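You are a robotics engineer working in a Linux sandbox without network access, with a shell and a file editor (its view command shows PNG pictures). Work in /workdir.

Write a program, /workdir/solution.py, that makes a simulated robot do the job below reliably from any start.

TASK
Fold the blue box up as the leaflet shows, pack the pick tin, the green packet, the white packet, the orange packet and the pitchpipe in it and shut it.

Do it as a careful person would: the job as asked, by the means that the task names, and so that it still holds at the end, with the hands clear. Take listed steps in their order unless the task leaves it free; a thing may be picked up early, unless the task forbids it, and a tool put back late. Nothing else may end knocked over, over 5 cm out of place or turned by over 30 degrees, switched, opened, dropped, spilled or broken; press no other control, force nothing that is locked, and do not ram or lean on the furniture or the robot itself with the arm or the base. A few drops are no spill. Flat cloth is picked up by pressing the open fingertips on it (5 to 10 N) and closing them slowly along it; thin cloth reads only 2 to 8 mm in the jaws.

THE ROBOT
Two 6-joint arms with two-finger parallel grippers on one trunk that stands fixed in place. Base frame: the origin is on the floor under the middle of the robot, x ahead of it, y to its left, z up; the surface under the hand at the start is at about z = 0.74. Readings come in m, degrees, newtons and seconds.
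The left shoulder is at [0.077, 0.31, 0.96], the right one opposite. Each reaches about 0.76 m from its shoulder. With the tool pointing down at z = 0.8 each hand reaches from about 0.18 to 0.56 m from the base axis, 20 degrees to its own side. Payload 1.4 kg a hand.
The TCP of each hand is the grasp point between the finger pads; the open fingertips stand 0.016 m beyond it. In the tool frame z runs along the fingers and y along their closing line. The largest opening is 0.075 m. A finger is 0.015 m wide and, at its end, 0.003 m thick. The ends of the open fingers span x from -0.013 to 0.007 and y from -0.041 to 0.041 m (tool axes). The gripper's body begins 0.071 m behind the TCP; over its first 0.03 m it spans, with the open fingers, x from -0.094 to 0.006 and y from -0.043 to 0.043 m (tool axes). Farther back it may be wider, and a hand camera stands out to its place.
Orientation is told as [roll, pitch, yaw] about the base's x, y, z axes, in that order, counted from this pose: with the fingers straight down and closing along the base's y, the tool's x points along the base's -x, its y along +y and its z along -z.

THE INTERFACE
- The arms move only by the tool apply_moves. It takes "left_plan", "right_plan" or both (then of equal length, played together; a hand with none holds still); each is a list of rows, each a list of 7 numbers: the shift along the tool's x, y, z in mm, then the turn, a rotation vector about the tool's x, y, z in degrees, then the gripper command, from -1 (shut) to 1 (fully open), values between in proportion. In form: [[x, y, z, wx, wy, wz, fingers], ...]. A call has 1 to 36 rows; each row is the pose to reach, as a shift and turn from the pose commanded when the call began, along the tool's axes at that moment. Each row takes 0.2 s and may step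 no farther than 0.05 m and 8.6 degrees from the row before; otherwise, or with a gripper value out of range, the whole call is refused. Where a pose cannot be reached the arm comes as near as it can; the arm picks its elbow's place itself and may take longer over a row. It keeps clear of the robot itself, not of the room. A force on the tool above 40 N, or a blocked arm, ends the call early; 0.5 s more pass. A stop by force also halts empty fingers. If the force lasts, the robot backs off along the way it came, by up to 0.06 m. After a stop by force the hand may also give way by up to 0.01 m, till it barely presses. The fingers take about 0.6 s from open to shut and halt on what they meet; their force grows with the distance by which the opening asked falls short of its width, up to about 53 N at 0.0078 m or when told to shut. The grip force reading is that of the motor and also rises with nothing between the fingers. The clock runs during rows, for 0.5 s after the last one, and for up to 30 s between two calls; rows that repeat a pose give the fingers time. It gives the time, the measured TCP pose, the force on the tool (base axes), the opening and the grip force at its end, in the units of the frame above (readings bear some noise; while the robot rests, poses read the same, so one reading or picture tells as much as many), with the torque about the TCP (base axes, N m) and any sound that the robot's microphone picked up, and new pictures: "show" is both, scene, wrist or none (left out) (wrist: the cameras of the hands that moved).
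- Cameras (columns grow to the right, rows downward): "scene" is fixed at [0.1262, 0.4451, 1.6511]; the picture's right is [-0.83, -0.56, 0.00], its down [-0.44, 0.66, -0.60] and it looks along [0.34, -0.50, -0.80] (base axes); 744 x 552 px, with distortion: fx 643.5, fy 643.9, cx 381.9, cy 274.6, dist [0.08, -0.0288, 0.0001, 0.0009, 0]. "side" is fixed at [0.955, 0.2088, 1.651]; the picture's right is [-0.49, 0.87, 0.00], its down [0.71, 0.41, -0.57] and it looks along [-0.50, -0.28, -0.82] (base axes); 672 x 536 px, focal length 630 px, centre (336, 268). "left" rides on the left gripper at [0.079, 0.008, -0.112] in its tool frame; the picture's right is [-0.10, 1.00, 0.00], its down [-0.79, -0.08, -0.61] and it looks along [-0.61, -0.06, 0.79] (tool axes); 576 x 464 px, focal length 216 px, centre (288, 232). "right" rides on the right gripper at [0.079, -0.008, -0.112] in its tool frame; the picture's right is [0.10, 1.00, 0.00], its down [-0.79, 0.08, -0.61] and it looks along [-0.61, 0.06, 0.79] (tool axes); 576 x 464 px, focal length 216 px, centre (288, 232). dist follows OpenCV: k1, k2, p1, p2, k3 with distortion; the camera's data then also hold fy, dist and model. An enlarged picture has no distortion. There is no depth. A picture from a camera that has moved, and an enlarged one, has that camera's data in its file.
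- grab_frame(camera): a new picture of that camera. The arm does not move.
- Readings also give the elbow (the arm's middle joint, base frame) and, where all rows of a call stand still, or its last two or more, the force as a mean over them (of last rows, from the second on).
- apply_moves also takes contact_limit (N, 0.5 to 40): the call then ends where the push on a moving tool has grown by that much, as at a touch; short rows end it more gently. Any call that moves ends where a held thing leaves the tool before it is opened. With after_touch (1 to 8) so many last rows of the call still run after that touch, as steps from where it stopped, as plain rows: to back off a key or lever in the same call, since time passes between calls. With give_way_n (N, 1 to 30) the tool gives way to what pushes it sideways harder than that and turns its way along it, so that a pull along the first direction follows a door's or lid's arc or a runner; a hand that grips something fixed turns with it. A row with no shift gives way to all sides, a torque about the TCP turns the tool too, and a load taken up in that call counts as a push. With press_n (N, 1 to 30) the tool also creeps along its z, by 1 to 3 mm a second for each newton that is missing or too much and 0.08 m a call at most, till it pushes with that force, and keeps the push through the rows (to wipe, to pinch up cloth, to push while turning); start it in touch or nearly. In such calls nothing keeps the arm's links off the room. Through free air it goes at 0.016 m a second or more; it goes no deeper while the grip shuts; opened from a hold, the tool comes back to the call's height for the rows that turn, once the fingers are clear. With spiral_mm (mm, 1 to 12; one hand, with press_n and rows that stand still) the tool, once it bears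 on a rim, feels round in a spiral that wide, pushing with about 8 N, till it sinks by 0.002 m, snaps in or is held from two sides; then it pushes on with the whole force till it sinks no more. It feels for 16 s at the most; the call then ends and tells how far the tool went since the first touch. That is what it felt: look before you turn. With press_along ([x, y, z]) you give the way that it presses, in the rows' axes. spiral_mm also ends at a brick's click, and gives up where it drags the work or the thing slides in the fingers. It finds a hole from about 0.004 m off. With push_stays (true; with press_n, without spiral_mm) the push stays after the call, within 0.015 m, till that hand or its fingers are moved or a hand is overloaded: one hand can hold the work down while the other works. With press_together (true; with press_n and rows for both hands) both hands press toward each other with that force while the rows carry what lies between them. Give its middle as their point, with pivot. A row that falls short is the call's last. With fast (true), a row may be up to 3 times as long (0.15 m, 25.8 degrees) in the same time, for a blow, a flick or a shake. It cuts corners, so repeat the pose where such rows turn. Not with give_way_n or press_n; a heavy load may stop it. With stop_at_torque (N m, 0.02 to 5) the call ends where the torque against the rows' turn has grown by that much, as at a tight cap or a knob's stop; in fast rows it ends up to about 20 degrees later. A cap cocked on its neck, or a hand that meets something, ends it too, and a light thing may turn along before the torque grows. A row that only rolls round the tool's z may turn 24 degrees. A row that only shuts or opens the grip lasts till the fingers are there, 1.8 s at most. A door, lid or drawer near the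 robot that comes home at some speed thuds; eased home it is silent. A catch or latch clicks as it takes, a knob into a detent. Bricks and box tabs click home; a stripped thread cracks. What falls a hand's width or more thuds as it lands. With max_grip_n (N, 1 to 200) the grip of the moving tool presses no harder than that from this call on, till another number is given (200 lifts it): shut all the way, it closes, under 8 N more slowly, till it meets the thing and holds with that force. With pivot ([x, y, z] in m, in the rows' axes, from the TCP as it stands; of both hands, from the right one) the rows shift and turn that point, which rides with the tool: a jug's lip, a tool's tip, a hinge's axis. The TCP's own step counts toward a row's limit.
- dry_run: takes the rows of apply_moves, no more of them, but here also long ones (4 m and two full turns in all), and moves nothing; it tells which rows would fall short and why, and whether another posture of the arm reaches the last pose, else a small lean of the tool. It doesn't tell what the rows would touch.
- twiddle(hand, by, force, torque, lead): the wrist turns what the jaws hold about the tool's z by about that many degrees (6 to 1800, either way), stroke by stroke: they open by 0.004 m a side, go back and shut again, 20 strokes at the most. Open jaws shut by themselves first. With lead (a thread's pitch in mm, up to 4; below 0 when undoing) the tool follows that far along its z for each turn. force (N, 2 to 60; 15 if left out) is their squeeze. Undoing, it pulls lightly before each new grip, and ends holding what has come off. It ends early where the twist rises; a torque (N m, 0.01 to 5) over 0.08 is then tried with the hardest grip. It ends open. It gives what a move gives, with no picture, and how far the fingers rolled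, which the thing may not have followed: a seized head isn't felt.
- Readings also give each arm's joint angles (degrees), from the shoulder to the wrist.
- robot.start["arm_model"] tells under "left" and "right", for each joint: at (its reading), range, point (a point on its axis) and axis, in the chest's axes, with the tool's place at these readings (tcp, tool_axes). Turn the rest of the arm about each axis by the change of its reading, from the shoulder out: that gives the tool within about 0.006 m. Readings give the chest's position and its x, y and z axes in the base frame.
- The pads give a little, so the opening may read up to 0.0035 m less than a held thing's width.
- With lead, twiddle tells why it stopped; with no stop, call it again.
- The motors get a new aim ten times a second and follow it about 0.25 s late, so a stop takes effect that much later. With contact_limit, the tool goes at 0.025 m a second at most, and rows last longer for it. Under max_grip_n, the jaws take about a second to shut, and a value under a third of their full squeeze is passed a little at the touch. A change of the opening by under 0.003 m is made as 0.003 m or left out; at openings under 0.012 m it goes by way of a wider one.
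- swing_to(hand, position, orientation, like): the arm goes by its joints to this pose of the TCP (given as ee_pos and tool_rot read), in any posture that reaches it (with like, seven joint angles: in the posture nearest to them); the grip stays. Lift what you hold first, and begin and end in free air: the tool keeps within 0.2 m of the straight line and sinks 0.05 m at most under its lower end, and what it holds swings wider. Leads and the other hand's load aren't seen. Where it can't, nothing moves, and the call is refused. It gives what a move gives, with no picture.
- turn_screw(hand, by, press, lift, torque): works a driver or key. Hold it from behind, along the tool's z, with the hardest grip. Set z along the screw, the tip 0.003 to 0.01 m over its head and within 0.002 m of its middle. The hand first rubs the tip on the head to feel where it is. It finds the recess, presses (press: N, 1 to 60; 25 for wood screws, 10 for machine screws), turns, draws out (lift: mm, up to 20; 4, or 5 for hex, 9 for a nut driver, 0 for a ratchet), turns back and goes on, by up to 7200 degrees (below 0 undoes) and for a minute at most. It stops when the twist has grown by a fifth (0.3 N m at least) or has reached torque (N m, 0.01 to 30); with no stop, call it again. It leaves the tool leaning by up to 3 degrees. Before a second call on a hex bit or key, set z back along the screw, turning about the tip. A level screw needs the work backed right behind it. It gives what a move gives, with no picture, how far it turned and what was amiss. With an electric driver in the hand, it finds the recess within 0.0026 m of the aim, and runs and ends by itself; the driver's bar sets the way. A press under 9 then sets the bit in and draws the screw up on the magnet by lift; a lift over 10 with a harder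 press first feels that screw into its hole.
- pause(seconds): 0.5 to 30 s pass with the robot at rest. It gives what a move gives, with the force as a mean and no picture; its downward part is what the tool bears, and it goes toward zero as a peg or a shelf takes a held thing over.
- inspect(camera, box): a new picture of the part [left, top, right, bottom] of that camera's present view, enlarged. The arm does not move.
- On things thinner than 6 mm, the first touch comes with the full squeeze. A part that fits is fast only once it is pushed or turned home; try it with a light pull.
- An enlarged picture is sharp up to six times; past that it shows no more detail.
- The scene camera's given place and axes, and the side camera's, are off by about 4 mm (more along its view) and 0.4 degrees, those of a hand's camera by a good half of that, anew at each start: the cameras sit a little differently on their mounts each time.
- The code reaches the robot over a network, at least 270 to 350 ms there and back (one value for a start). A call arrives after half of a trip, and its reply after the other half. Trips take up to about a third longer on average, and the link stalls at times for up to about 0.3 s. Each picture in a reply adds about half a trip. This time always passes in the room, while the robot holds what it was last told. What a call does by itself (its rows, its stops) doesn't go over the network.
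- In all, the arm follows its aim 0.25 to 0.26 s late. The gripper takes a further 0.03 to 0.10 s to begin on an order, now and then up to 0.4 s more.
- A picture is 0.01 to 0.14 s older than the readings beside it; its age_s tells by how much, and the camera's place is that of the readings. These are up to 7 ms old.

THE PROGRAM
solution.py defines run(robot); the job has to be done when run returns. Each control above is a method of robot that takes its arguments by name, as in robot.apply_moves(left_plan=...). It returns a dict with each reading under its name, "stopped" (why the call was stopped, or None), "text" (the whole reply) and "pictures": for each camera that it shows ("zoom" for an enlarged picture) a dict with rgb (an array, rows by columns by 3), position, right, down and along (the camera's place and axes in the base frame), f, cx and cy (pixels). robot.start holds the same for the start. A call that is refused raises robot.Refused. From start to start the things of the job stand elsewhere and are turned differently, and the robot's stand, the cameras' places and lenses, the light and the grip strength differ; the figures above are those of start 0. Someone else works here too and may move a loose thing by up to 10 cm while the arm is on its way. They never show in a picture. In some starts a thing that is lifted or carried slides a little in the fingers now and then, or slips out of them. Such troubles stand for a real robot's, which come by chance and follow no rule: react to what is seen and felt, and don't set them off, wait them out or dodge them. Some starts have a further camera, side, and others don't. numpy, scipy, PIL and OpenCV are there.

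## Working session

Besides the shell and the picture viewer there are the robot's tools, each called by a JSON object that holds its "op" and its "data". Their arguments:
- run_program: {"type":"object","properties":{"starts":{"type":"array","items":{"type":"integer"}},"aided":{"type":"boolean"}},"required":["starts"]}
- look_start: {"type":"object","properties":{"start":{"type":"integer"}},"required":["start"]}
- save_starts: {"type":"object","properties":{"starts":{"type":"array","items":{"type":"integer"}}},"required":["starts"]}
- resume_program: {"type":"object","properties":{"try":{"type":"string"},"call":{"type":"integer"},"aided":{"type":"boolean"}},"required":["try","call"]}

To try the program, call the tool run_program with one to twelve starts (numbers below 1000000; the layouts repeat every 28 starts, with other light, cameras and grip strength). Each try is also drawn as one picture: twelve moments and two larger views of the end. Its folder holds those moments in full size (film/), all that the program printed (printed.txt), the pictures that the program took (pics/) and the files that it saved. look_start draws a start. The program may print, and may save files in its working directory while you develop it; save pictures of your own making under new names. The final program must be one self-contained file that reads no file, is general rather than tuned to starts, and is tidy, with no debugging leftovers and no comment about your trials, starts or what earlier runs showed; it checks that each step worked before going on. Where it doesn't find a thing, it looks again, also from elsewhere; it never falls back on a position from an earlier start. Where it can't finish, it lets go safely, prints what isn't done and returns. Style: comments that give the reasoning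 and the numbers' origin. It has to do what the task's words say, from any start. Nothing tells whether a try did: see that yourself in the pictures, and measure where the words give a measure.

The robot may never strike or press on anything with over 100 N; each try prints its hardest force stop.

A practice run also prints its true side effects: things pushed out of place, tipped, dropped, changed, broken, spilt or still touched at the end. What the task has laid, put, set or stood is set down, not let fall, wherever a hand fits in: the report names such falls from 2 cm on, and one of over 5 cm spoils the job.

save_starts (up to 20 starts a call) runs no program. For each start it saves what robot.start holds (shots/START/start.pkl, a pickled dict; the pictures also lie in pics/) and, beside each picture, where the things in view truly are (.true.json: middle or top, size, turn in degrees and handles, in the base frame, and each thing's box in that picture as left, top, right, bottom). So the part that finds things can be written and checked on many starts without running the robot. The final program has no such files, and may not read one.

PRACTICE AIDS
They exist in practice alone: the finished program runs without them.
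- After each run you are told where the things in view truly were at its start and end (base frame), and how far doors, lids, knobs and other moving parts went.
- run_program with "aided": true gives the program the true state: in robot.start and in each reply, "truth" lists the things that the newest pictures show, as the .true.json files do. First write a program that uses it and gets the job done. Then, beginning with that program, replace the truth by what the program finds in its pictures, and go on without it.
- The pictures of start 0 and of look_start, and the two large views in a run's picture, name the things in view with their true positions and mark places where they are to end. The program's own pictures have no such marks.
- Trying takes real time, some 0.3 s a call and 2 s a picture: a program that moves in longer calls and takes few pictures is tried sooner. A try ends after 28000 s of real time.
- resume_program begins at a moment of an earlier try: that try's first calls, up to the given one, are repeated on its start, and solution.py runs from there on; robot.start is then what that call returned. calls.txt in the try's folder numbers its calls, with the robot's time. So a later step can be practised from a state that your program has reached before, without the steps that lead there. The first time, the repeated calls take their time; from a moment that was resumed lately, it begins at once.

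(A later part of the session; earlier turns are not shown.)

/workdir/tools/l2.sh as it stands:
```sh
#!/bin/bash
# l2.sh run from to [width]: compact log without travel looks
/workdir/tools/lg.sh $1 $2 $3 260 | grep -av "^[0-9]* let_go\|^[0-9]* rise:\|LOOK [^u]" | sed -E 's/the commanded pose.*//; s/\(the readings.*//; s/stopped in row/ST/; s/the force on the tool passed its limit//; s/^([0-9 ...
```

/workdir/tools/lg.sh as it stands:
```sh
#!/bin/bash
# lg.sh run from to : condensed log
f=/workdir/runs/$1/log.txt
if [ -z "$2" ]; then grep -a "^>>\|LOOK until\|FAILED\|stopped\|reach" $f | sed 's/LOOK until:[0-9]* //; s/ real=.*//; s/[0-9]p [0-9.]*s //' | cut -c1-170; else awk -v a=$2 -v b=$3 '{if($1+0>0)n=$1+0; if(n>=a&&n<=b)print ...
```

```bash
cd /workdir; cat src/40_hands.py; cat src/90_dev.py
```

```text
# --------------------------------------------------------------------------- the hands

TIP = pose([0, 0, 14.5 * MM])  # the fingers' ends, seen from the TCP
OPEN = 75.0
# N m per radian, from how far each joint gives way while a hand presses on the table.
STIFFNESS = np.array([260, 350, 200, 48, 15, 11.0])
# The hand's shape in mm from the fingers' ends, measured in close-ups. A finger thickens toward
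# its root, and its edge on the tool's -x side slants at 43 degrees.
FINGER = np.array([(0, 2.5), (22, 6), (30, 7), (40, 11), (60, 20), (72, 24)])
PALM = np.array([(x, y, -100, 18) for x in (-77, -45, -12) for y in (-27, 0, 27)]
                + [(-44, 0, -135, 32), (-44, 0, -170, 32)]  # the neck
                + [(x, 0, -145, 12) for x in (0, 20, 40, 60)] + [(82, 0, -135, 22)])  # the camera
BEAM = (np.eye(4), (-0.2, -0.5, 0), (0.165, 0.5, 0.857))  # the part of the robot that it keeps off


def finger_face(spacing):
    """Points over a finger's outer face: (x, thickness, z)."""
    return np.array([(x, np.interp(depth, *FINGER.T), -depth) for depth in np.arange(0, 73, spacing)
                     for x in np.linspace(-6 - 0.93 * depth, 6, 2 + int(depth / (spacing + 4)))])


FINE_FACE, COARSE_FACE = finger_face(2), finger_face(12)


def first_free(ways):
    """The first of some (lack of room, ...) that lacks next to none, or else the least bad one."""
    tried = []
    for way in ways:
        if way[0] < 0.003:
            return way
        tried.append(way)
    return min(tried, key=lambda way: way[0])


@dataclasses.dataclass(frozen=True)
class Tip:
    """Where the fingers' ends are to be, in a frame that lies on the table (mm, degrees, N)."""
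    place: tuple
    lean: tuple = (0, 0)  # how far the wrist leans toward the frame's x and y
    yaw: float = 0.0  # at 0 the fingers close along y, and the camera stands out toward -x
    width: float = 0.0
    finger: int = 0  # place is that of the pad on the tool's +y or -y side; 0: midway between them
    push: tuple = (0, 0, 0)  # on the work
    squeeze: bool = False  # the jaws are told to shut, and `width` is that of what they hold
    carry: np.ndarray = dataclasses.field(default_factory=pose)  # moves the frame, hand and all

    def but(self, **changes):
        return dataclasses.replace(self, **changes)

    def shifted(self, *by):
        return self.but(place=np.add(self.place, by), push=(0, 0, 0))

    def pressing(self, force, sideways=(0, 0)):
        return self.but(push=(*sideways, -force))

    def opening(self):
        return 0.0 if self.squeeze else self.width

    def pose(self, frame):
        nod, tilt, _ = rot_z(-self.yaw) @ [*self.lean, 0]
        axes = rot_z(self.yaw) @ rot_vec((-tilt, 0, 0)) @ rot_vec((0, nod, 0)) @ TOOL_DOWN
        middle = self.place - axes[:, 1] * self.finger * self.width / 2
        return frame @ self.carry @ pose(middle * MM, axes)


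class Hands:
    """Moves the hands to true poses: it allows for the joints' offsets and for their softness."""

    def __init__(self, robot):
        self.robot, self.reply = robot, robot.start
        self.chain = {h: Chain(robot.start, h) for h in HANDS}
        self.offset = {h: np.zeros(6) for h in HANDS}
        self.aim = {h: read_pose(robot.start, h) for h in HANDS}
        self.opening = {h: self.width(h) for h in HANDS}
        self.clicks = 0

    def width(self, hand):
        return self.reply[hand + '_grip_width'] / MM

    def joints(self, hand):
        """The joint angles as read, made exact from the finer reading of the pose."""
        coarse = np.array(self.reply[hand + '_joint angles'])[Chain.USED]
        return self.chain[hand].solve(read_pose(self.reply, hand), coarse, margin=-20)[0]

    def links(self, hand):
        return self.chain[hand].forward(self.joints(hand) + self.offset[hand])

    def tip(self, hand):
        return self.links(hand)[0] @ TIP

    def posture(self, hand, tip, frame, ease=0):
        """The joint readings that give this tip, or None where the arm doesn't reach it.

        For that the wrist may lean by up to `ease` degrees more: toward the shoulder where the
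        place is far, and away from it where the hand's camera would meet the trunk."""
        chain = self.chain[hand]
        toward = unit((apply(inverse(frame @ tip.carry), chain.points[0]) / MM - tip.place)[:2])
        for more in sorted(range(-min(ease, 15), ease + 1, 3), key=abs):
            goal = tip.but(lean=tip.lean + more * toward).pose(frame)
            q, reached = chain.solve(goal @ inverse(TIP), chain.guess(goal), margin=-3)
            _, points, axes = chain.forward(q)
            levers = np.cross(axes, apply(goal, [0, tip.finger * tip.width / 2 * MM, 0]) - points)
            q += np.degrees(levers @ (frame[:3, :3] @ tip.push) / STIFFNESS) - self.offset[hand]
            if (reached and np.all((q > chain.low + 2.5) & (q < chain.high - 2.5))
                    and distances([BEAM], self.body(hand, q, tip.width)).min() > 0.003):
                return q
        return None

    def needed_posture(self, hand, tip, frame, ease):
        q = self.posture(hand, tip, frame, ease)
        if q is None:
            raise Trouble(f'the {hand} hand does not reach {np.round(tip.pose(frame)[:3, 3], 3)}')
        return q

    def body(self, hand, q, width):
        """Spheres (x, y, z, radius) that fill a hand, its wrist's motors and its forearm."""
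        tool, points, axes = self.chain[hand].forward(q)
        x, thick, z = COARSE_FACE.T
        local = np.vstack([np.c_[x, s * (width + thick) / 2, z, thick / 2] for s in (1, -1)] + [PALM])
        arm = [(*(points[4] + along * axes[4]), 0.032) for along in (-0.03, 0.03)] + [(*points[3], 0.046)]
        arm += [(*(points[3] + k / 4 * (points[2] - points[3])), 0.036) for k in (1, 2, 3, 4)]
        return np.vstack([np.c_[apply(tool @ TIP, local[:, :3] * MM), local[:, 3] * MM], arm])

    def clearance(self, state, blocks):
        """For each sphere of one arm or both (joint readings and opening), the way to what is nearest.

        The robot keeps off itself by its readings, and wants its arms 18 mm apart (asked by dry_run)."""
        read = [self.body(h, s[:6], s[6]) for h, s in state.items()]
        true = [self.body(h, s[:6] + self.offset[h], s[6]) for h, s in state.items()]
        room = np.minimum(distances([BEAM], np.vstack(read)), distances(blocks or [BEAM], np.vstack(true)))
        if len(state) == 1:
            return room
        apart = np.minimum(between(*read) - 0.018, between(*true))
        return np.minimum(room, np.r_[apart.min(1), apart.min(0)])

    def raised(self, hand, state, height, aside=0.0):
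        """A hand's joints and opening with its tool lifted to a height and moved toward its own
        side, or as near to that as it goes."""
        tool = self.chain[hand].forward(state[:6])[0]
        tool[:3, 3] += 0, SIGN[hand] * aside, max(0, height - tool[2, 3])
        return np.r_[self.chain[hand].solve(tool, state[:6], margin=4)[0], state[6]]

    def states_between(self, start, end):
        """States from one to another, in steps that are short enough for a row."""
        count = 0
        for h in HANDS:
            tools = [self.chain[h].forward(q)[0] for q in np.linspace(start[h][:6], end[h][:6], 4)]
            shift, turn = np.max([gap(a, b) for a, b in zip(tools, tools[1:])], 0)
            count = max(count, math.ceil(3 * shift / 0.035 - 0.01), math.ceil(3 * turn / 7.5 - 0.01))
        return [{h: start[h] + (end[h] - start[h]) * (k + 1) / count for h in HANDS}
                for k in range(count)]

    def travel(self, frame, goals, blocks):
        """Bring hands to their tips through free air: by the lowest way that stays 20 mm off
        everything (or as far off as its ends are), together or one after the other."""
        start = {h: np.r_[self.joints(h), self.width(h)] for h in HANDS}
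        end = {**start, **{h: np.r_[self.needed_posture(h, tip, frame, 45), tip.width]
                           for h, tip in goals.items()}}
        need = np.minimum(self.clearance(start, blocks), self.clearance(end, blocks)).clip(None, 0.02)

        def leg(group, state):
            """Ways for some hands at rising heights, each with the room that it lacks."""
            for height, aside in ((0, 0), (0.87, 0), (0.93, 0), (0.85, 0.1), (1.02, 0), (0.93, 0.12)):
                states = [state, state]
                for ends, *detour in ((start, height, aside), (end, height, aside), (end, 0, 0)):
                    via = {**state, **{h: self.raised(h, ends[h], *detour) for h in group}}
                    states += self.states_between(states[-1], via)
                yield max((need - self.clearance(s, blocks)).max() for s in states), group, states[1:]

        def route(order):
            legs = []
            for group in order:
                legs.append(first_free(leg(group, legs[-1][2][-1] if legs else start)))
            return max(lack for lack, _, _ in legs), legs

        orders = [[tuple(goals)]] + ([[(h,), (OTHER[h],)] for h in HANDS] if len(goals) > 1 else [])
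        lack, legs = first_free(map(route, orders))
        if lack > 0.018:
            raise Trouble('there is no free way for the hands')
        for _, group, states in legs:
            self.play({h: [(self.chain[h].forward(s[h][:6])[0], s[h][6]) for s in states]
                       for h in group})
        for h in HANDS:
            self.confirm_aim(h)

    def go(self, frame, ways, step=30.0, turn=8.0, dwell=0.0, grip=None, holding=False):
        """Lead the hands in step through their lists of tips, by at most `step` mm a row."""
        rows = {h: [] for h in ways}
        last = {h: (self.aim[h], self.opening[h]) for h in ways}
        for k in range(max(map(len, ways.values()))):
            tips = {h: way[min(k, len(way) - 1)] for h, way in ways.items()}
            goal = {h: (self.chain[h].forward(self.needed_posture(h, tip, frame, 12))[0], tip.opening())
                    for h, tip in tips.items()}
            count = 1
            for h in ways:
                shift, angle = gap(last[h][0] @ TIP, goal[h][0] @ TIP)
                # The jaws close by some 25 mm in a row's time; 15 leaves them a reserve.
                count = max(count, shift / MM / step, angle / turn,
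                            abs(goal[h][1] - last[h][1]) / min(step, 15))
            for share in np.arange(1, math.ceil(count) + 1) / math.ceil(count):
                for h in ways:
                    (a, wide_a), (b, wide_b) = last[h], goal[h]
                    rows[h].append((blend(a, b, share), wide_a + share * (wide_b - wide_a)))
            last = goal
        self.play({h: r + [r[-1]] * round(dwell / 0.2) for h, r in rows.items()}, grip, holding)

    def grip(self, hand, width, force=200):
        self.play({hand: [(self.aim[hand], width)] * 3}, force)

    def rise(self, height):
        """Lift the hands straight up to a height. The one that is higher stays so by up to 60 mm,
        as its arm may pass over the other hand. If they still meet, they go one by one."""
        lead = {h: np.clip(self.aim[h][2, 3] - self.aim[OTHER[h]][2, 3], 0, 0.06) for h in HANDS}
        for group in (HANDS, ['left'], ['right'], ['left']):
            rows = {}
            for h in group:
                state = self.raised(h, np.r_[self.joints(h), self.opening[h]], height + lead[h])
                goal = self.chain[h].forward(state[:6])[0]
                rows[h] = [(blend(self.aim[h], goal, k / 10), self.opening[h]) for k in range(1, 11)]
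            with contextlib.suppress(Trouble):
                self.play(rows)
                if group is HANDS:
                    break
        for h in HANDS:
            self.confirm_aim(h)

    def confirm_aim(self, hand):
        """Rows count from the pose last commanded, which a call that fell short leaves in doubt. In
        free air a hand rests within 4 mm of it; if this one doesn't, its aim is set anew."""
        here = read_pose(self.reply, hand)
        shift, turn = gap(self.aim[hand], here)
        if shift > 0.006 or turn > 2:
            self.aim[hand] = here
            with contextlib.suppress(self.robot.Refused):
                self.reply = self.robot.swing_to(
                    hand=hand, position=self.reply[hand + '_ee_pos'], orientation=self.reply[hand + '_tool_rot'],
                    like=self.reply[hand + '_joint angles'])

    def play(self, rows, grip=None, holding=False):
        """Send rows of (pose, opening), 36 a call. The robot stops when something leaves its jaws,
        and takes card that springs off a finger for that; unless a hand is `holding`, the rows go on."""
        for _ in range(8):
            plans, grip, count = {'max_grip_n': grip} if grip else {}, None, len(next(iter(rows.values())))
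            for h in rows:
                steps = [(inverse(self.aim[h]) @ t, w) for t, w in rows[h][:36]]
                plans[h + '_plan'] = [[*(t[:3, 3] / MM).tolist(), *vec_rot(t[:3, :3]).tolist(),
                                       float(np.clip(2 * w / OPEN - 1, -1, 1))] for t, w in steps]
            try:
                self.reply = self.robot.apply_moves(**plans)
            except self.robot.Refused as refusal:
                raise Trouble(f'a move was refused: {refusal}') from None
            for h in rows:
                self.aim[h], self.opening[h] = rows[h][:36][-1]
            self.clicks += self.reply['text'].count('click')
            stop, done = self.reply['stopped'], 36
            if stop or 'out of reach' in self.reply['text']:
                # A stop puts the aims of both arms where the arms are, so a hand at rest loses its push.
                moved, rows = tuple(rows), {h: rows.get(h) or [(self.aim[h], self.opening[h])] * count for h in HANDS}
                self.aim.update({h: read_pose(self.reply, h) for h in (HANDS if stop else moved)})
                if not stop or 'left the tool' not in stop:
                    raise Trouble(stop or 'out of reach')
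                if holding:
                    raise Slipped(stop)
                row = re.search(r'row (\d+)', stop)
                done = min(max(int(row[1]) - 2, 0) if row else 36, count - 1)
            if done >= count:
                return
            rows = {h: rest[done:] for h, rest in rows.items()}
        raise Trouble('the robot keeps stopping')


# ---- dev only
import pickle,time,os,sys,glob,traceback
np.set_printoptions(suppress=True,linewidth=200,precision=1); cv2.setNumThreads(1)
NOSIDE=lambda k:k%2; STOP=None; CHEAT=False; ZOOM=True
TRUE={'left side':'left side','right side':'right side','left front ear':'left front ear','right front ear':'right front ear','left back ear':'left back ear','right back ear':'right back ear','front wall':'front','wall top':'top','inner wall':'inner','back wall':'back','lid':'lid','lid flap':'flap','left lid wing':'left wing','right lid wing':'right wing'}
def ab(n): return ''.join(w[0] for w in n.split()) if ' ' in n else n
def caller():
    f=sys._getframe(2); skip=('go','play','travel','travel_alone','approach','<lambda>','hold','bear','grip','dplay','dlook','g','look','attempt','views','view','<listcomp>')
    while f.f_code.co_name in skip: f=f.f_back
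    return f'{f.f_code.co_name}:{f.f_lineno}'
class Tap:
    def __init__(s,robot): s.r=robot; s.start=dict(robot.start); s.Refused=robot.Refused; s.n=0; s.seen={}; s.truth={}; s.pics=[]; s.job=None; s.take(robot.start)
    def take(s,r):
        ch=''
        for t in r.get('truth',[]):
            s.truth[t['name']]=t
            if 'now' in t and t['name'][9:] in TRUE:
                k=TRUE[t['name'][9:]]
                if abs(t['now']-s.seen.get(k,0))>=1.5: ch+=f" {ab(k)}:{t['now']:.0f}"; s.seen[k]=t['now']
        return ch
    def box(s):
        b=s.truth.get('blue box'); return b and on_table(*b['centre'][:2],b['yaw']+90)
    def __getattr__(s,k):
        f=getattr(s.r,k)
        def g(**kw):
            r=f(**kw); s.n+=1; ch=s.take(r); J=s.job
            if k=='grab_frame': s.pics.append((kw['camera'],{**J.hands.reply,**r}))
            elif k=='swing_to': LOG.write(f">> {s.n} RESYNC {kw['hand']} {caller()}\n")
            elif k=='apply_moves' and J.box is not None:
                o=''; H=J.hands; H.reply=r; B=J.box.frame
                for h in HANDS:
                    p=(inverse(B)@H.tip(h))[:3,3]*1000
                    if p[2]<125 and (h+'_plan' in kw or ch): o+=f" {h[0]}({p[0]:.0f},{p[1]:.0f},{p[2]:.0f})w{H.width(h):.0f}F{tuple(int(round(x)) for x in B[:3,:3].T@r[h+'_ft_force'])}".replace(', ',',')
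                if s.box() is not None:
                    b=s.truth['blue box']; c=apply(inverse(B),b['centre'])*1000-s.bias; o+=f" box({c[0]:.0f},{c[1]:.0f},{c[2]:.0f}){wrap(b['yaw']+90-heading(B)):.0f}/{b.get('tilt')}"
                x=' '.join(l[:100] for l in r['text'].split('\n') if 'heard' in l or 'stopped' in l or 'reach' in l)
                LOG.write(f"{s.n} {caller()}{o}{ch} {x}\n"); LOG.flush()
            return r
        return g
    bias=np.zeros(3)
def small(r):
    r=dict(r); r['pictures']={c:{**p,'rgb':cv2.imencode('.png',np.asarray(p['rgb']))[1]} for c,p in r['pictures'].items()}; r.pop('arm_model',0); return r
def dump(J,tag,**more):
    T=J.hands.robot; T.k=getattr(T,'_k',0) if '_k' in T.__dict__ else 0; T._k=T.k+1
    pickle.dump(dict(tag=tag,pics=[(c,small(r)) for c,r in T.pics],mount=J.eyes.errors,cov=J.eyes.covariance,offset=J.hands.offset,truth=dict(T.truth),seen=dict(T.seen),model=MODEL,**more),open(f'look{T.n:03d}.pkl','wb')); T.pics=[]
class DevJob(Job):
    def look(s,step_back=False):
        T=s.hands.robot; T.pics=[]; prior=(s.box.frame,dict(s.box.angles)); doubts=dict(s.doubts); tag=caller(); t0=time.process_time(); views=[]
        ok=False; v0=s.eyes.views
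        def keep(h):
            views[:]=v0(h); return list(views)
        s.eyes.views=keep
        try: r=super().look(step_back); ok=True; return r
        finally:
            s.eyes.views=v0; views=views if ok else []
            o=f'{T.n} LOOK {tag} {len(T.pics)}p {time.process_time()-t0:.1f}s {"/".join(str(int(x)) for x in agreement(views,s.box)) if views else "FAILED"}'
            if T.box() is not None:
                e=inverse(s.box.frame)@T.box(); o+=f' e({e[0,3]*1000-T.bias[0]:.0f},{e[1,3]*1000-T.bias[1]:.0f}){heading(e):.1f}'
            if s.station is not None: e=inverse(s.station)@s.box.frame; o+=f' s({e[0,3]*1000:.0f},{e[1,3]*1000:.0f}){heading(e):.0f}'
            o+=''.join(f' {ab(k)}:{s.angle(k):.0f}'+(f'({T.seen.get(k,0):.0f})' if T.truth else '') for k in PANELS if k in doubts or (T.truth and abs(s.angle(k)-T.seen.get(k,0))>6))
            LOG.write(o+'\n'); LOG.flush(); dump(s,tag,prior=prior,doubts=doubts,result=(s.box.frame,dict(s.box.angles)))
            if CHEAT and T.truth: s.box=s.box.folded({k:T.seen[k] for k in doubts if k in T.seen})
    def has_moved(s,thing,views):
        a=s.places[thing]; r=super().has_moved(thing,views)
        if s.places[thing] is not a: LOG.write(f'>> refound {gap(a,s.places[thing])[0]*1000:.0f}{s.errors([thing])}\n')
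        return r
    def errors(s,things):
        T=s.hands.robot; o=''
        for th in things:
            t=T.truth.get(th.name); f=s.places.get(th)
            if f is None: o+=f' {th.name[:5]}:--'
            elif t: e=(np.array(t['centre'])-f[:3,3]-s.box.frame[:3,:3]@T.bias/1000)*1000; o+=f" {th.name[:5]}:({e[0]:.0f},{e[1]:.0f}){0 if th.round else wrap(heading(f)-t['yaw'],180):.0f}"
        return o
    def locate(s,thing,hand,**k):
        T=s.hands.robot; T.pics=[]; tag=caller(); old=s.places.get(thing)
        try: super().locate(thing,hand,**k)
        finally:
            LOG.write(f"{T.n} LOCATE {tag} {len(T.pics)}p{s.errors([thing])} moved {0 if old is None or thing not in s.places else gap(old,s.places[thing])[0]*1000:.0f}\n"); dump(s,tag,thing=thing.name,old=old,table=s.table,result=(s.box.frame,dict(s.box.angles)))
    def survey(s):
        T=s.hands.robot
        try: super().survey()
        finally:
            if T.box() is not None and s.box: e=inverse(s.box.frame)@T.box(); T.bias=np.r_[e[:2,3]*1000,0]
            LOG.write(f'SURVEY table {s.table[:2,3]*1000} {heading(s.table):.1f} box {s.box.frame[:2,3]*1000} {heading(s.box.frame):.0f} bias {T.bias[:2]}{s.errors(THINGS)} off {s.hands.offset} m {[s.eyes.errors[h][:3] for h in HANDS]}\n'.replace('array',''))
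    def tour(s):
        v=super().tour(); dump(s,'survey',table=s.table,result=(s.box.frame,{})); return v
def state(J):
    T=J.hands.robot
    return dict(aim=J.hands.aim,opening=J.hands.opening,errors=J.eyes.errors,cov=J.eyes.covariance,fixed=J.eyes.fixed,table=J.table,box=(J.box.frame,J.box.angles),station=J.station,doubts=J.doubts,
        places={t.name:f for t,f in J.places.items()},packed=[t.name for t in J.packed],seen=T.seen,truth=T.truth,bias=T.bias,n=T.n,model=MODEL,clock=J.hands.reply['clock'],ee=J.hands.reply['right_ee_pos'])
def run(robot):
    global LOG,MODEL
    LOG=open('log.txt','w'); T=Tap(robot); first=0; S=None
    if robot.start['clock']>1:
        for f in sorted(glob.glob('/workdir/runs/*/state_*.pkl'))[::-1]:
            if abs(float(f.split('_')[-1][:-4])-robot.start['clock'])<8:
                S=pickle.load(open(f,'rb'))
                if np.abs(np.array(S['ee'])-robot.start['right_ee_pos']).max()<.003: break
                S=None
        T.start.update({k:v for k,v in S['model'].items() if k not in T.start}); T.start.setdefault('pictures',{})
    MODEL={k:T.start[k] for k in('arm_model','chest position','chest axes')}
    J=T.job=DevJob(T)
    if not S and NOSIDE(round(robot.start['right_ee_pos'][0]*1e4)): J.eyes.fixed=['scene']; J.eyes.forget(); LOG.write('>> NOSIDE\n')
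    if S:
        H=J.hands; H.aim,H.opening=S['aim'],S['opening']; J.eyes.errors,J.eyes.covariance,J.eyes.fixed=S['errors'],S['cov'],S['fixed']; H.offset={h:J.eyes.errors[h,'joints'] for h in HANDS}; J.table,J.station,J.doubts=S['table'],S['station'],S['doubts']; J.box=Box(*S['box'])
        N={t.name:t for t in THINGS}; J.places={N[k]:f for k,f in S['places'].items()}; J.packed={N[k] for k in S['packed']}; T.seen,T.truth,T.bias,T.n=S['seen'],S['truth'],S['bias'],S['n']; first=S['next']
    say=lambda *a:(LOG.write('>> '+' '.join(map(str,a))+'\n'),LOG.flush())
    globals()['print']=say; t0=time.time(); res='done'
    for k,step in list(enumerate(J.steps()))[first:]:
        try: step()
        except Trouble as e: res=f'NOT DONE {step.__name__}: {e}'; say(res); J.let_go(); break
        except Exception: res='CRASH '+step.__name__; say(res,traceback.format_exc()); break
        say('END',step.__name__,'call',T.n,f"t={J.hands.reply['clock']:.0f} real={time.time()-t0:.0f} cpu={time.process_time():.0f}")
        pickle.dump({**state(J),'next':k+1},open(f"state_{T.n}_{J.hands.reply['clock']:.2f}.pkl",'wb'))
        if step.__name__==STOP: break
    sys.stdout.write(res+'\n')
```

```bash
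cd /workdir; for n in 29 53; do echo == $n; grep -a "END pack" runs/089_start$n/log.txt; N=$(grep -a "END pack" runs/089_start$n/log.txt | awk '{print $5}'); tools/l2.sh 089_start$n $N $((N+32)) 200; done
```

```text
== 29
>> END pack call 429 t=705 real=1012 cpu=35
429 L 584/535 e(-1,0)-0.1 s(-11,-13)1
>> END pack call 429 t=705
430:1962 l(-68,55,82)w0F(-1,-1,3) r(289,-31,99)w0F(3,1,1) box(-1,0,1)-0/0 
435:1963 l(-68,52,54)w0F(0,1,9) r(293,-31,50)w0F(-7,-1,2) box(-1,0,1)-0/0 
436:1966 l(-69,53,52)w0F(1,0,6) box(-4,1,1)-0/0 flap:47 lid:55 
437:1967 l(-77,125,76)w0F(1,-3,-2) box(-4,1,1)-0/0 
438:1968 l(-77,125,76)w0F(1,-3,-2) r(-58,-30,111)w0F(2,0,3) box(-4,1,1)-0/0 lid:62 
443:1990 l(99,7,77)w55F(0,-1,2) r(-54,-31,111)w0F(1,0,0) box(-0,-0,1)-0/0 back:90 
444:1991 l(93,-22,35)w55F(-7,5,1) box(-0,-0,1)-0/0 
445:1992 l(84,-21,12)w54F(1,2,19) box(-0,-0,1)-0/0 
446:1993 l(84,-21,12)w54F(1,2,19) r(-52,-23,109)w29F(-2,-2,0) box(-0,-0,1)-0/0 lid:66 
447:1994 l(84,-21,12)w54F(0,2,19) r(-28,-20,101)w29F(-1,-1,1) box(1,-1,1)1/0 flap:44 lid:71 
452:1998 l(85,-21,15)w54F(0,3,19) r(-36,-19,75)w29F(1,0,3) box(1,0,1)-0/0 lid:84 
453:1999 l(85,-21,15)w54F(-1,2,18) r(-38,-14,67)w34F(1,-1,2) box(-0,1,1)-0/0 flap:23 lid:87 
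454:2000 l(101,129,89)w49F(5,-2,-2) box(-0,1,1)-0/0 
455:2002 l(100,129,89)w49F(3,-3,0) r(-49,-13,63)w34F(-1,-1,1) box(-8,1,1)-2/0 flap:30 
456:2007 l(100,129,89)w49F(3,-3,-1) r(-50,-14,52)w34F(0,-1,15) box(-9,1,1)-2/0 flap:-28 lid:92 back:88 
457:2008 l(100,129,90)w49F(2,-2,0) box(-9,1,1)-2/0 lid:54 flap:-1 back:51 rbe:89 
461 L 633/518 e(-1,-0)-0.0 s(-23,-13)0 top:97(90) back:52(51) lid:52(54) flap:30(-1)
== 53
>> END pack call 372 t=700 real=1020 cpu=28
372 L 337/304 e(-4,6)0.4 s(-4,-7)1
>> END pack call 372 t=700
373:1962 l(-67,56,83)w0F(0,-1,3) r(287,-33,83)w0F(9,3,-2) box(-4,6,1)0/0 
>> 374 RESYNC right confirm_aim:1034
378:1963 l(-67,54,52)w0F(-2,2,6) r(295,-30,44)w0F(-2,-1,1) box(-5,6,1)0/0 
379:1966 l(-67,54,52)w0F(-1,1,6) box(-5,6,1)0/0 flap:49 lid:54 
380:1967 l(-77,124,76)w0F(1,-3,-2) box(-5,6,1)0/0 
381:1968 l(-77,125,76)w0F(1,-3,-2) r(-58,-29,112)w0F(1,2,1) box(-5,6,1)0/0 lid:62 
385:1990 l(99,7,75)w55F(0,0,1) r(-56,-30,112)w0F(1,0,1) box(-3,6,1)1/0 back:90 rbe:90 
386:1991 l(94,-24,35)w55F(-8,6,1) box(-3,6,1)1/0 
387:1992 l(83,-21,11)w54F(1,3,19) box(-3,6,1)1/0 
388:1993 l(83,-21,11)w54F(1,3,19) r(-51,-22,113)w29F(-2,-2,1) box(-3,6,1)1/0 flap:51 lid:64 
389:1994 l(83,-21,11)w54F(0,3,19) r(-29,-20,101)w29F(-1,0,0) box(-2,4,1)3/0 flap:45 lid:72 
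393:1998 l(81,-20,11)w54F(0,4,19) r(-37,-18,77)w29F(0,0,4) box(-4,6,1)1/0 lid:84 
394:1999 l(81,-20,11)w54F(0,4,19) r(-39,-13,68)w34F(3,0,3) box(-5,7,1)1/0 flap:23 lid:87 
395:2000 l(100,128,88)w49F(5,-3,-1) box(-5,7,1)1/0 
396:2002 l(100,128,88)w49F(4,-1,0) r(-54,-15,63)w34F(-3,-1,-1) box(-6,7,1)1/0 flap:37 lid:85 
397:2007 l(100,128,88)w49F(4,-2,-1) r(-55,-15,54)w34F(-1,-1,24) box(-5,7,1)-0/0 flap:8 lid:90 
398:2008 l(100,128,88)w49F(1,-1,-1) box(-5,7,1)-0/0 lbe:88 lid:53 back:51 flap:26 
401 L 620/577 e(-2,5)0.1 s(-6,-8)2 inner:95(87) back:52(51) lid:52(53) flap:27(26)
402:1962 l(-69,56,80)w0F(-2,3,1) box(-2,5,1)0/0 
```

```bash
cd /workdir; for n in 34 43 47 52 54 55; do echo == $n; N=$(grep -a "END pack" runs/089_start$n/log.txt | awk '{print $5}'); tools/lg.sh 089_start$n $((N+6)) $((N+26)) 200 | grep -a "flap\|lid\|LOOK" | sed -E 's/ box\([^ ]*//' | cut -c1-150; done; ls runs/089_start29 runs/089_start29/pics | head -60 | tr '\n' ' '
```

```text
== 34
387 swing_lid:1966 l(-67,54,52)w0F(0,1,5) flap:62 lid:58 
388 swing_lid:1967 l(-76,123,77)w0F(1,-2,-3) flap:60 
389 swing_lid:1968 l(-76,124,77)w0F(1,-1,-2) r(-59,-29,113)w0F(-1,0,3) flap:57 lid:66 
392 LOOK swing_lid:1969 3p 1.7s 596/453 e(3,-2)1.5 s(0,-10)-0 inner:95(89) back:87(11) lid:65(66) flap:57(57)
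393 tuck_flap:1990 l(100,6,77)w55F(0,0,2) r(-59,-30,112)w0F(0,0,2) flap:54 back:84 
394 tuck_flap:1991 l(94,-23,36)w55F(-2,1,1) 
395 tuck_flap:1992 l(87,-22,13)w54F(-2,5,20) r(-59,-30,112)w0F(0,-1,1) back:86 flap:49 
396 tuck_flap:1993 l(87,-22,13)w54F(-3,5,20) r(-56,-24,102)w29F(-2,-3,1) flap:58 lid:72 
397 tuck_flap:1994 l(87,-22,13)w54F(-2,4,20) r(-41,-28,92)w29F(-7,-4,1) flap:104 rbe:90 lid:74 
400 LOOK tuck_flap:1997 3p 0.5s 313/264 e(3,-1)1.9 s(2,-12)1 inner:95(89) lid:71(74) flap:110(104)
401 tuck_flap:1998 l(87,-22,17)w54F(-2,4,20) r(-40,-22,72)w29F(-3,-1,4) flap:126 lid:78 
402 tuck_flap:1999 l(87,-22,17)w54F(-1,4,19) r(-52,-16,59)w33F(0,-1,-1) flap:97 lid:86 
403 tuck_flap:2000 l(101,129,88)w49F(5,-3,-1) r(-52,-16,59)w33F(0,0,-1) flap:96 
404 tuck_flap:2002 l(101,129,88)w49F(4,-2,-1) r(-54,-15,63)w32F(-2,-1,1) flap:91 
405 press_lid:2007 l(100,128,88)w49F(3,-1,-1) r(-57,-16,52)w32F(0,0,19) flap:87 lid:93 
406 press_lid:2008 
== 43
444 LOOK until:1159 3p 10.1s 595/447 e(1,-1)2.0 s(-6,-2)2 back:10(9) lid:-1(-0) flap:46(49)
445 swing_lid:1962 l(-68,58,85)w0F(0,1,3) r(293,-29,100)w0F(8,3,0) 
449 LOOK swing_lid:1962 4p 0.3s 927/841 e(-1,-1)2.2 s(-5,-2)2
450 swing_lid:1963 l(-68,55,52)w0F(1,-2,4) r(299,-28,54)w0F(1,2,1) 
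451 swing_lid:1966 l(-68,55,52)w0F(1,-1,6) r(-46,-27,124)w0F(0,0,3) back:14 
452 swing_lid:1967 l(-78,126,75)w0F(2,-4,-3) 
453 swing_lid:1968 r(-55,-28,108)w0F(0,-1,1) 
457 LOOK swing_lid:1969 4p 12.6s 980/911 e(1,-2)2.2 s(-9,0)2 inner:95(87) back:13(14) lid:0(-0) flap:47(49)
>> Could not shut the lid (the lid has not come along); looking again.
== 47
362 swing_lid:1966 l(-67,54,52)w0F(1,-1,3) flap:76 lid:47 
363 swing_lid:1967 l(-77,125,76)w0F(1,-2,-2) 
364 swing_lid:1968 l(-77,125,76)w0F(1,-1,-3) r(-59,-30,112)w0F(-1,-1,4) lid:56 
367 LOOK swing_lid:1969 3p 10.7s 495/381 e(-2,-2)-0.1 s(-7,3)1 back:90(9) lid:56(56) flap:48(76)
368 tuck_flap:1990 l(100,6,76)w55F(-2,0,2) r(-57,-31,112)w0F(0,-1,2) flap:72 back:88 lid:58 
369 tuck_flap:1991 l(93,-23,34)w55F(-5,4,0) 
370 tuck_flap:1992 l(85,-22,12)w54F(1,1,20) r(-58,-31,112)w0F(0,-1,2) back:90 flap:54 lid:62 
371 tuck_flap:1993 r(-48,-20,121)w29F(-2,-2,-1) 
372 tuck_flap:1994 l(85,-22,12)w54F(1,2,18) r(-42,-22,93)w29F(-6,-1,4) flap:109 lid:69 
375 LOOK tuck_flap:1997 3p 0.5s 272/232 e(-2,-2)-0.1 s(-6,1)3 lid:66(69) flap:122(109)
376 tuck_flap:1998 l(85,-24,16)w54F(0,4,18) r(-42,-19,72)w29F(-2,0,4) flap:125 lid:72 
377 tuck_flap:1999 l(85,-24,16)w54F(0,2,19) r(-53,-16,60)w33F(-1,-2,2) back:89 flap:94 lid:83 
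378 tuck_flap:2000 l(100,129,90)w49F(5,-3,0) 
379 tuck_flap:2002 l(100,129,89)w49F(3,-2,-1) r(-53,-16,64)w32F(-1,-1,1) flap:92 lid:86 
380 press_lid:2007 l(100,129,90)w49F(4,-1,-1) r(-59,-18,51)w32F(-1,-1,11) flap:87 lid:92 
381 press_lid:2008 l(100,129,90)w49F(2,-1,0) lbe:89 rbe:90 
== 52
386 swing_lid:1966 l(-67,53,52)w0F(1,-1,4) flap:67 lid:48 
387 swing_lid:1967 l(-77,124,75)w0F(0,-2,-3) 
388 swing_lid:1968 l(-77,124,75)w0F(0,-2,-2) r(-59,-29,111)w0F(0,-1,3) lid:57 
391 LOOK swing_lid:1969 3p 1.5s 480/373 e(-1,-3)-1.5 s(-9,-1)2 back:93(12) lid:55(57) flap:43(67)
392 tuck_flap:1990 l(98,7,72)w55F(-1,-1,2) r(-57,-30,111)w0F(0,0,3) back:90 
393 tuck_flap:1991 l(90,-24,33)w55F(-5,4,2) 
394 tuck_flap:1992 l(84,-22,11)w54F(0,3,20) r(-57,-30,111)w0F(0,0,0) flap:55 lid:61 
395 tuck_flap:1993 r(-49,-20,119)w29F(-1,-3,1) 
396 tuck_flap:1994 l(84,-22,11)w54F(1,3,19) r(-40,-22,93)w29F(-6,-1,4) flap:104 lid:68 
399 LOOK tuck_flap:1997 3p 0.5s 311/256 e(-2,-3)-1.5 s(-8,-2)3 lid:65(68) flap:115(104)
400 tuck_flap:1998 l(84,-23,15)w54F(2,3,20) r(-42,-19,70)w29F(-4,1,4) flap:122 lid:74 
401 tuck_flap:1999 l(84,-23,15)w54F(1,3,19) r(-51,-15,59)w32F(0,0,-1) flap:95 lid:82 
402 tuck_flap:2000 l(98,129,89)w49F(1,0,-2) 
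403 tuck_flap:2002 l(98,129,89)w49F(1,-1,-1) r(-53,-15,63)w33F(-1,-2,1) flap:93 lid:84 
404 press_lid:2007 l(98,129,89)w49F(0,0,-2) r(-58,-18,49)w32F(1,0,11) flap:86 lid:93 
405 press_lid:2008 l(98,129,89)w49F(1,-1,-1) lbe:89 back:87 
== 54
428 swing_lid:1966 l(-67,54,52)w0F(1,0,6) flap:68 lid:50 
429 swing_lid:1967 l(-77,124,78)w0F(1,-2,-2) 
430 swing_lid:1968 l(-77,124,78)w0F(1,-2,-1) r(-58,-29,112)w0F(1,-1,2) lid:57 
433 LOOK swing_lid:1969 3p 1.5s 484/369 e(1,-3)0.9 s(-7,-9)1 inner:95(88) back:91(13) lid:58(57) flap:39(68)
434 tuck_flap:1990 l(98,8,71)w55F(6,-4,0) r(-58,-31,112)w0F(-1,-1,4) flap:67 back:90 
435 tuck_flap:1991 l(93,-21,35)w55F(-7,5,1) 
436 tuck_flap:1992 l(83,-20,12)w54F(1,2,21) r(-58,-31,111)w0F(0,-1,1) flap:56 lid:61 
437 tuck_flap:1993 r(-47,-21,118)w29F(-3,-2,0) 
438 tuck_flap:1994 l(83,-20,12)w54F(0,3,20) r(-40,-24,92)w29F(-7,-2,2) flap:105 lid:69 
441 LOOK tuck_flap:1997 3p 0.5s 308/275 e(1,-3)1.1 s(-6,-12)3 lid:67(69) flap:114(105)
442 tuck_flap:1998 l(84,-21,16)w54F(-2,5,20) r(-47,-21,63)w29F(-5,1,3) flap:113 lid:83 
443 tuck_flap:1999 l(84,-21,16)w55F(-2,6,19) r(-50,-18,59)w32F(3,0,-1) back:88 flap:93 lid:85 
444 tuck_flap:2000 l(99,129,89)w49F(5,-2,0) 
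445 tuck_flap:2002 l(99,129,89)w49F(5,-2,0) r(-52,-17,62)w33F(-2,-2,1) flap:91 lid:87 
446 press_lid:2007 l(99,129,89)w49F(3,-2,-1) r(-58,-19,50)w33F(1,0,13) flap:86 lid:94 
447 press_lid:2008 l(99,129,89)w49F(3,-1,-1) lbe:89 rbe:89 
== 55
448 swing_lid:1966 l(-69,53,52)w0F(0,0,4) flap:50 lid:52 
449 swing_lid:1967 l(-80,125,74)w0F(1,-2,-2) 
450 swing_lid:1968 l(-80,126,74)w0F(0,-2,-2) r(-58,-27,113)w0F(0,0,4) lid:59 
453 LOOK swing_lid:1969 3p 1.6s 591/481 e(-3,-4)-0.3 s(-7,-14)2 inner:94(87) back:93(11) lid:57(59) flap:46(50)
454 tuck_flap:1990 l(100,6,74)w55F(-4,3,2) r(-55,-29,114)w0F(1,1,1) flap:48 back:90 
455 tuck_flap:1991 l(93,-23,34)w55F(-8,7,0) 
456 tuck_flap:1992 l(82,-21,10)w54F(2,3,22) r(-56,-29,114)w0F(0,1,0) flap:44 lid:61 
457 tuck_flap:1993 r(-48,-21,120)w28F(-1,-1,-1) 
458 tuck_flap:1994 l(82,-21,10)w54F(1,4,22) r(-45,-24,90)w29F(-9,-3,2) flap:81 lid:70 
461 LOOK tuck_flap:1997 3p 0.4s 357/265 e(-4,-3)0.2 s(-4,-16)4 inner:93(87) lid:68(70) flap:88(81)
462 tuck_flap:1998 l(79,-21,10)w54F(-2,7,21) r(-49,-20,64)w29F(-5,-1,4) flap:109 lid:82 
463 tuck_flap:1999 l(79,-21,11)w54F(-2,7,22) r(-52,-15,60)w32F(2,1,-1) back:87 flap:92 rbe:90 lid:85 lbe:90 
464 tuck_flap:2000 l(95,129,87)w49F(4,-3,-1) 
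465 tuck_flap:2002 r(-54,-12,63)w35F(-2,-1,1) 
466 press_lid:2007 l(95,129,87)w49F(3,-2,0) r(-59,-15,49)w34F(0,0,8) flap:86 lid:94 
467 press_lid:2008 
runs/089_start29: calls.txt film film.png log.txt look020.pkl look025.pkl look032.pkl look043.pkl look048.pkl look058.pkl look063.pkl look073.pkl look077.pkl look081.pkl look090.pkl look095.pkl look104.pkl look108.pkl look117.pkl look122.pkl look131.pkl look136.pkl look146.pkl look151.pkl look163.pkl look168.pkl look178.pkl look183.pkl look195.pkl look200.pkl look219.pkl look223.pkl look232.pkl look238.pkl look250.pkl look255.pkl look264.pkl look269.pkl look278.pkl look283.pkl look292.pkl look297.pkl look306.pkl look310.pkl look330.pkl look334.pkl look338.pkl look350.pkl look353.pkl look357.pkl look369.pkl look372.pkl look376.pkl look388.pkl look391.pkl look395.pkl look407.pkl look410.pkl look414.pkl 
```

```bash
cd /workdir; grep -a "LOOK swing_lid:1969\|LOOK tuck" runs/089_start29/log.txt runs/089_start53/log.txt | cut -c1-200 | head; cat src/20_box.py | sed -n 1,110p; cat tools/ov.py
```

```text
runs/089_start29/log.txt:442 LOOK swing_lid:1969 4p 1.9s 685/559 e(-0,-0)-0.4 s(-15,-12)1 back:92(10) lid:61(62) flap:48(47)
runs/089_start29/log.txt:451 LOOK tuck_flap:1997 4p 1.6s 373/322 e(1,0)-0.4 s(-15,-14)2 top:97(90) lid:69(71) flap:48(44)
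runs/089_start29/log.txt:474 LOOK swing_lid:1969 4p 13.3s 899/815 e(0,1)-0.6 s(-38,-17)-6 back:53(51) lid:53(54) flap:39(39) lfe:84(91) rfe:79(90)
runs/089_start29/log.txt:494 LOOK swing_lid:1969 4p 2.3s 889/802 e(0,0)-0.7 s(-42,-14)-5 top:98(90) back:52(51) lid:54(54) flap:38(39) lfe:85(91)
runs/089_start53/log.txt:384 LOOK swing_lid:1969 3p 1.6s 522/428 e(-3,6)0.5 s(-5,-7)0 inner:95(87) back:92(8) lid:60(62) flap:35(49)
runs/089_start53/log.txt:392 LOOK tuck_flap:1997 3p 0.5s 302/238 e(-4,6)1.0 s(-3,-10)2 lid:70(72) flap:49(45)
runs/089_start53/log.txt:412 LOOK swing_lid:1969 3p 1.6s 662/591 e(-4,6)1.1 s(-7,-7)2 inner:95(87) back:52(51) lid:53(53) flap:32(33)
runs/089_start53/log.txt:429 LOOK swing_lid:1969 3p 1.5s 665/593 e(-3,6)1.0 s(-7,-7)2 inner:95(87) back:52(51) lid:53(53) flap:32(33)
runs/089_start53/log.txt:446 LOOK swing_lid:1969 3p 1.6s 658/601 e(-4,6)0.8 s(-8,-6)2 inner:94(87) back:52(51) lid:53(53) flap:32(33)
runs/089_start53/log.txt:463 LOOK swing_lid:1969 3p 1.6s 674/617 e(-4,6)0.6 s(-9,-6)2 back:52(51) lid:53(53) flap:32(33)


# --------------------------------------------------------------------------- the box

# The blank in its own frame, in mm, measured in rectified close-ups: the origin is on the table
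# under the floor's middle, x points to the lid, y to the left. The creases lie in the middle of
# the card's thickness. A panel is (parent, point on its crease, the crease's direction, outline);
# a positive angle lifts it off the table. The floor's own angle is its tilt about the back crease.
CARD = 3.0
Panel = collections.namedtuple('Panel', 'parent point axis outline')


def make_panels():
    def both_halves(half):
        return half + [(x, -y) for x, y in reversed(half)]

    panels = {
        'floor': (None, (71.5, 0), (0, 1), both_halves([(-71.5, 86.5), (71.5, 86.5)])),
        'front': ('floor', (-71.5, 0), (0, 1), both_halves([(-118.6, 87.5), (-71.5, 87.5)])),
        'top': ('front', (-118.6, 0), (0, 1), both_halves([(-125.3, 83.4), (-118.6, 83.4)])),
        'inner': ('top', (-125.3, 0), (0, 1), both_halves(
            [(-170.7, 29), (-173.7, 31), (-173.7, 63), (-170.7, 65), (-170.7, 80.4), (-125.3, 83.2)])),
        'back': ('floor', (71.5, 0), (0, -1), both_halves([(71.5, 86.5), (119, 86.5)])),
        'lid': ('back', (119, 0), (0, -1), both_halves([(119, 81.8), (251.5, 81.8)])),
        'flap': ('lid', (251.5, 0), (0, -1), both_halves([(251.5, 76.5), (289.9, 65)])),
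    }
    for side, s in (('left', 1), ('right', -1)):
        def mirrored(points):
            return [(x, s * y) for x, y in points][::s]

        panels[side + ' side'] = ('floor', (0, s * 86.5), (s, 0), mirrored(
            [(-69, 86.5), (-69, 133.2), (69, 133.2), (69, 86.5)]))
        panels[side + ' front ear'] = (side + ' side', (-68, 0), (0, 1), mirrored(
            [(-128.4, 89.4), (-128.4, 121), (-108.3, 131.4), (-68, 131.4), (-68, 89.4)]))
        panels[side + ' back ear'] = (side + ' side', (68, 0), (0, -1), mirrored(
            [(68, 89.4), (68, 131.4), (103, 131.4), (122.4, 121), (122.4, 89.4)]))
        panels[side + ' wing'] = ('lid', (0, s * 81.8), (s, 0), mirrored(
            [(125, 81.8), (126.8, 90.3), (131.6, 97.4), (140.2, 104.8), (151.6, 112.4),
             (167.5, 120.3), (229.4, 120.3), (244.3, 81.8)]))
    return {name: Panel(parent, np.array([*point, CARD / 2]) * MM, np.array([*axis, 0.0]),
                        np.array(outline, float) * MM)
            for name, (parent, point, axis, outline) in panels.items()}


PANELS = make_panels()
SLOTS = [np.array([(-67, s * 29), (-62.8, s * 29), (-62.8, s * 66), (-67, s * 66)])[::s] * MM
         for s in (1, -1)]


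def panel_poses(angles):
    """For each panel, the motion from its place in the flat blank to its folded place."""
    poses = {}
    for name, (parent, point, axis, _) in PANELS.items():
        poses[name] = poses.get(parent, np.eye(4)) @ turn_about(point, axis, angles.get(name, 0.0))
    return poses


def carried_by(name):
    """A panel and all those that hang on it."""
    return [name] + [n for child, panel in PANELS.items() if panel.parent == name
                     for n in carried_by(child)]


def on_panel(name, angles, x, y, off):
    """Where the blank's point (x, y) goes, taken `off` out from the panel's outer face (mm)."""
    return apply(panel_poses(angles)[name], np.array([x, y, -off]) * MM) / MM


def inside(outline, xy):
    """Which points lie within an outline (crossing count)."""
    a, b = outline, np.roll(outline, -1, 0)
    x, y = xy[..., 0, None], xy[..., 1, None]
    crossing = a[:, 0] + (y - a[:, 1]) * (b[:, 0] - a[:, 0]) / (b[:, 1] - a[:, 1] + 1e-12)
    return (((a[:, 1] > y) != (b[:, 1] > y)) & (x < crossing)).sum(-1) % 2 == 1


def rim_samples(spacing=0.004):
    """Points along each panel's rim: (points, outward directions, is it a cut and not a crease)."""
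    rims = {}
    for name, (*_, outline) in PANELS.items():
        points, outward = [], []
        for loop in [outline] + (SLOTS if name == 'floor' else []):
            for a, b in zip(loop, np.roll(loop, -1, 0)):
                n = int(np.linalg.norm(b - a) / spacing)
                points += [a + (b - a) * (i + 0.5) / n for i in range(n)]
                outward += [unit([a[1] - b[1], b[0] - a[0]])] * n
        points, outward = np.array(points), np.array(outward)
        beyond = points + 0.0012 * outward
        crease = np.any([inside(other.outline, beyond) for key, other in PANELS.items()
                         if key != name and key != 'floor'], 0)
        if name != 'floor':
            crease |= inside(PANELS['floor'].outline, beyond)
        zeros = np.zeros((len(points), 1))
        rims[name] = np.hstack([points, zeros + CARD / 2 * MM]), np.hstack([outward, zeros]), ~crease
    return rims


RIMS = rim_samples()


@dataclasses.dataclass(frozen=True)
class Box:
    """Where the box lies and how far each crease is folded."""
    frame: np.ndarray
    angles: dict

    def folded(self, angles):
        return Box(self.frame, {**self.angles, **angles})

    def poses(self):
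exec(open('/workdir/tools/dumps.py').read())
ims=[]; R=float(os.environ.get('R',1)); S=int(os.environ.get('S',400))
for n in sys.argv[2:]:
    d,W,views=load(f'/workdir/runs/{sys.argv[1]}/look{n}.pkl'); row=[]
    c=apply(W.box.frame,eval(os.environ.get('C','[0.06,0,0.01]')))
    for v in views[-4:]:
        k=2; im=overlay(v,W.box,k) if not os.environ.get('RAW') else cv2.resize(v.rgb[:,:,::-1],None,fx=k,fy=k,interpolation=cv2.INTER_CUBIC); x,y=v.project(c)*k; r=(150 if v.joints is None else 230)*k*R; h=S/2
        M=np.float32([[h/r,0,h-x*h/r],[0,h/r,h-y*h/r]]); row.append(cv2.warpAffine(np.ascontiguousarray(im),M,(S,S),flags=cv2.INTER_AREA))
    ims.append(row)
m=max(map(len,ims)); cv2.imwrite('/workdir/v/a.png',np.vstack([np.hstack(r+[np.zeros((S,S,3),np.uint8)]*(m-len(r))) for r in ims]))
```

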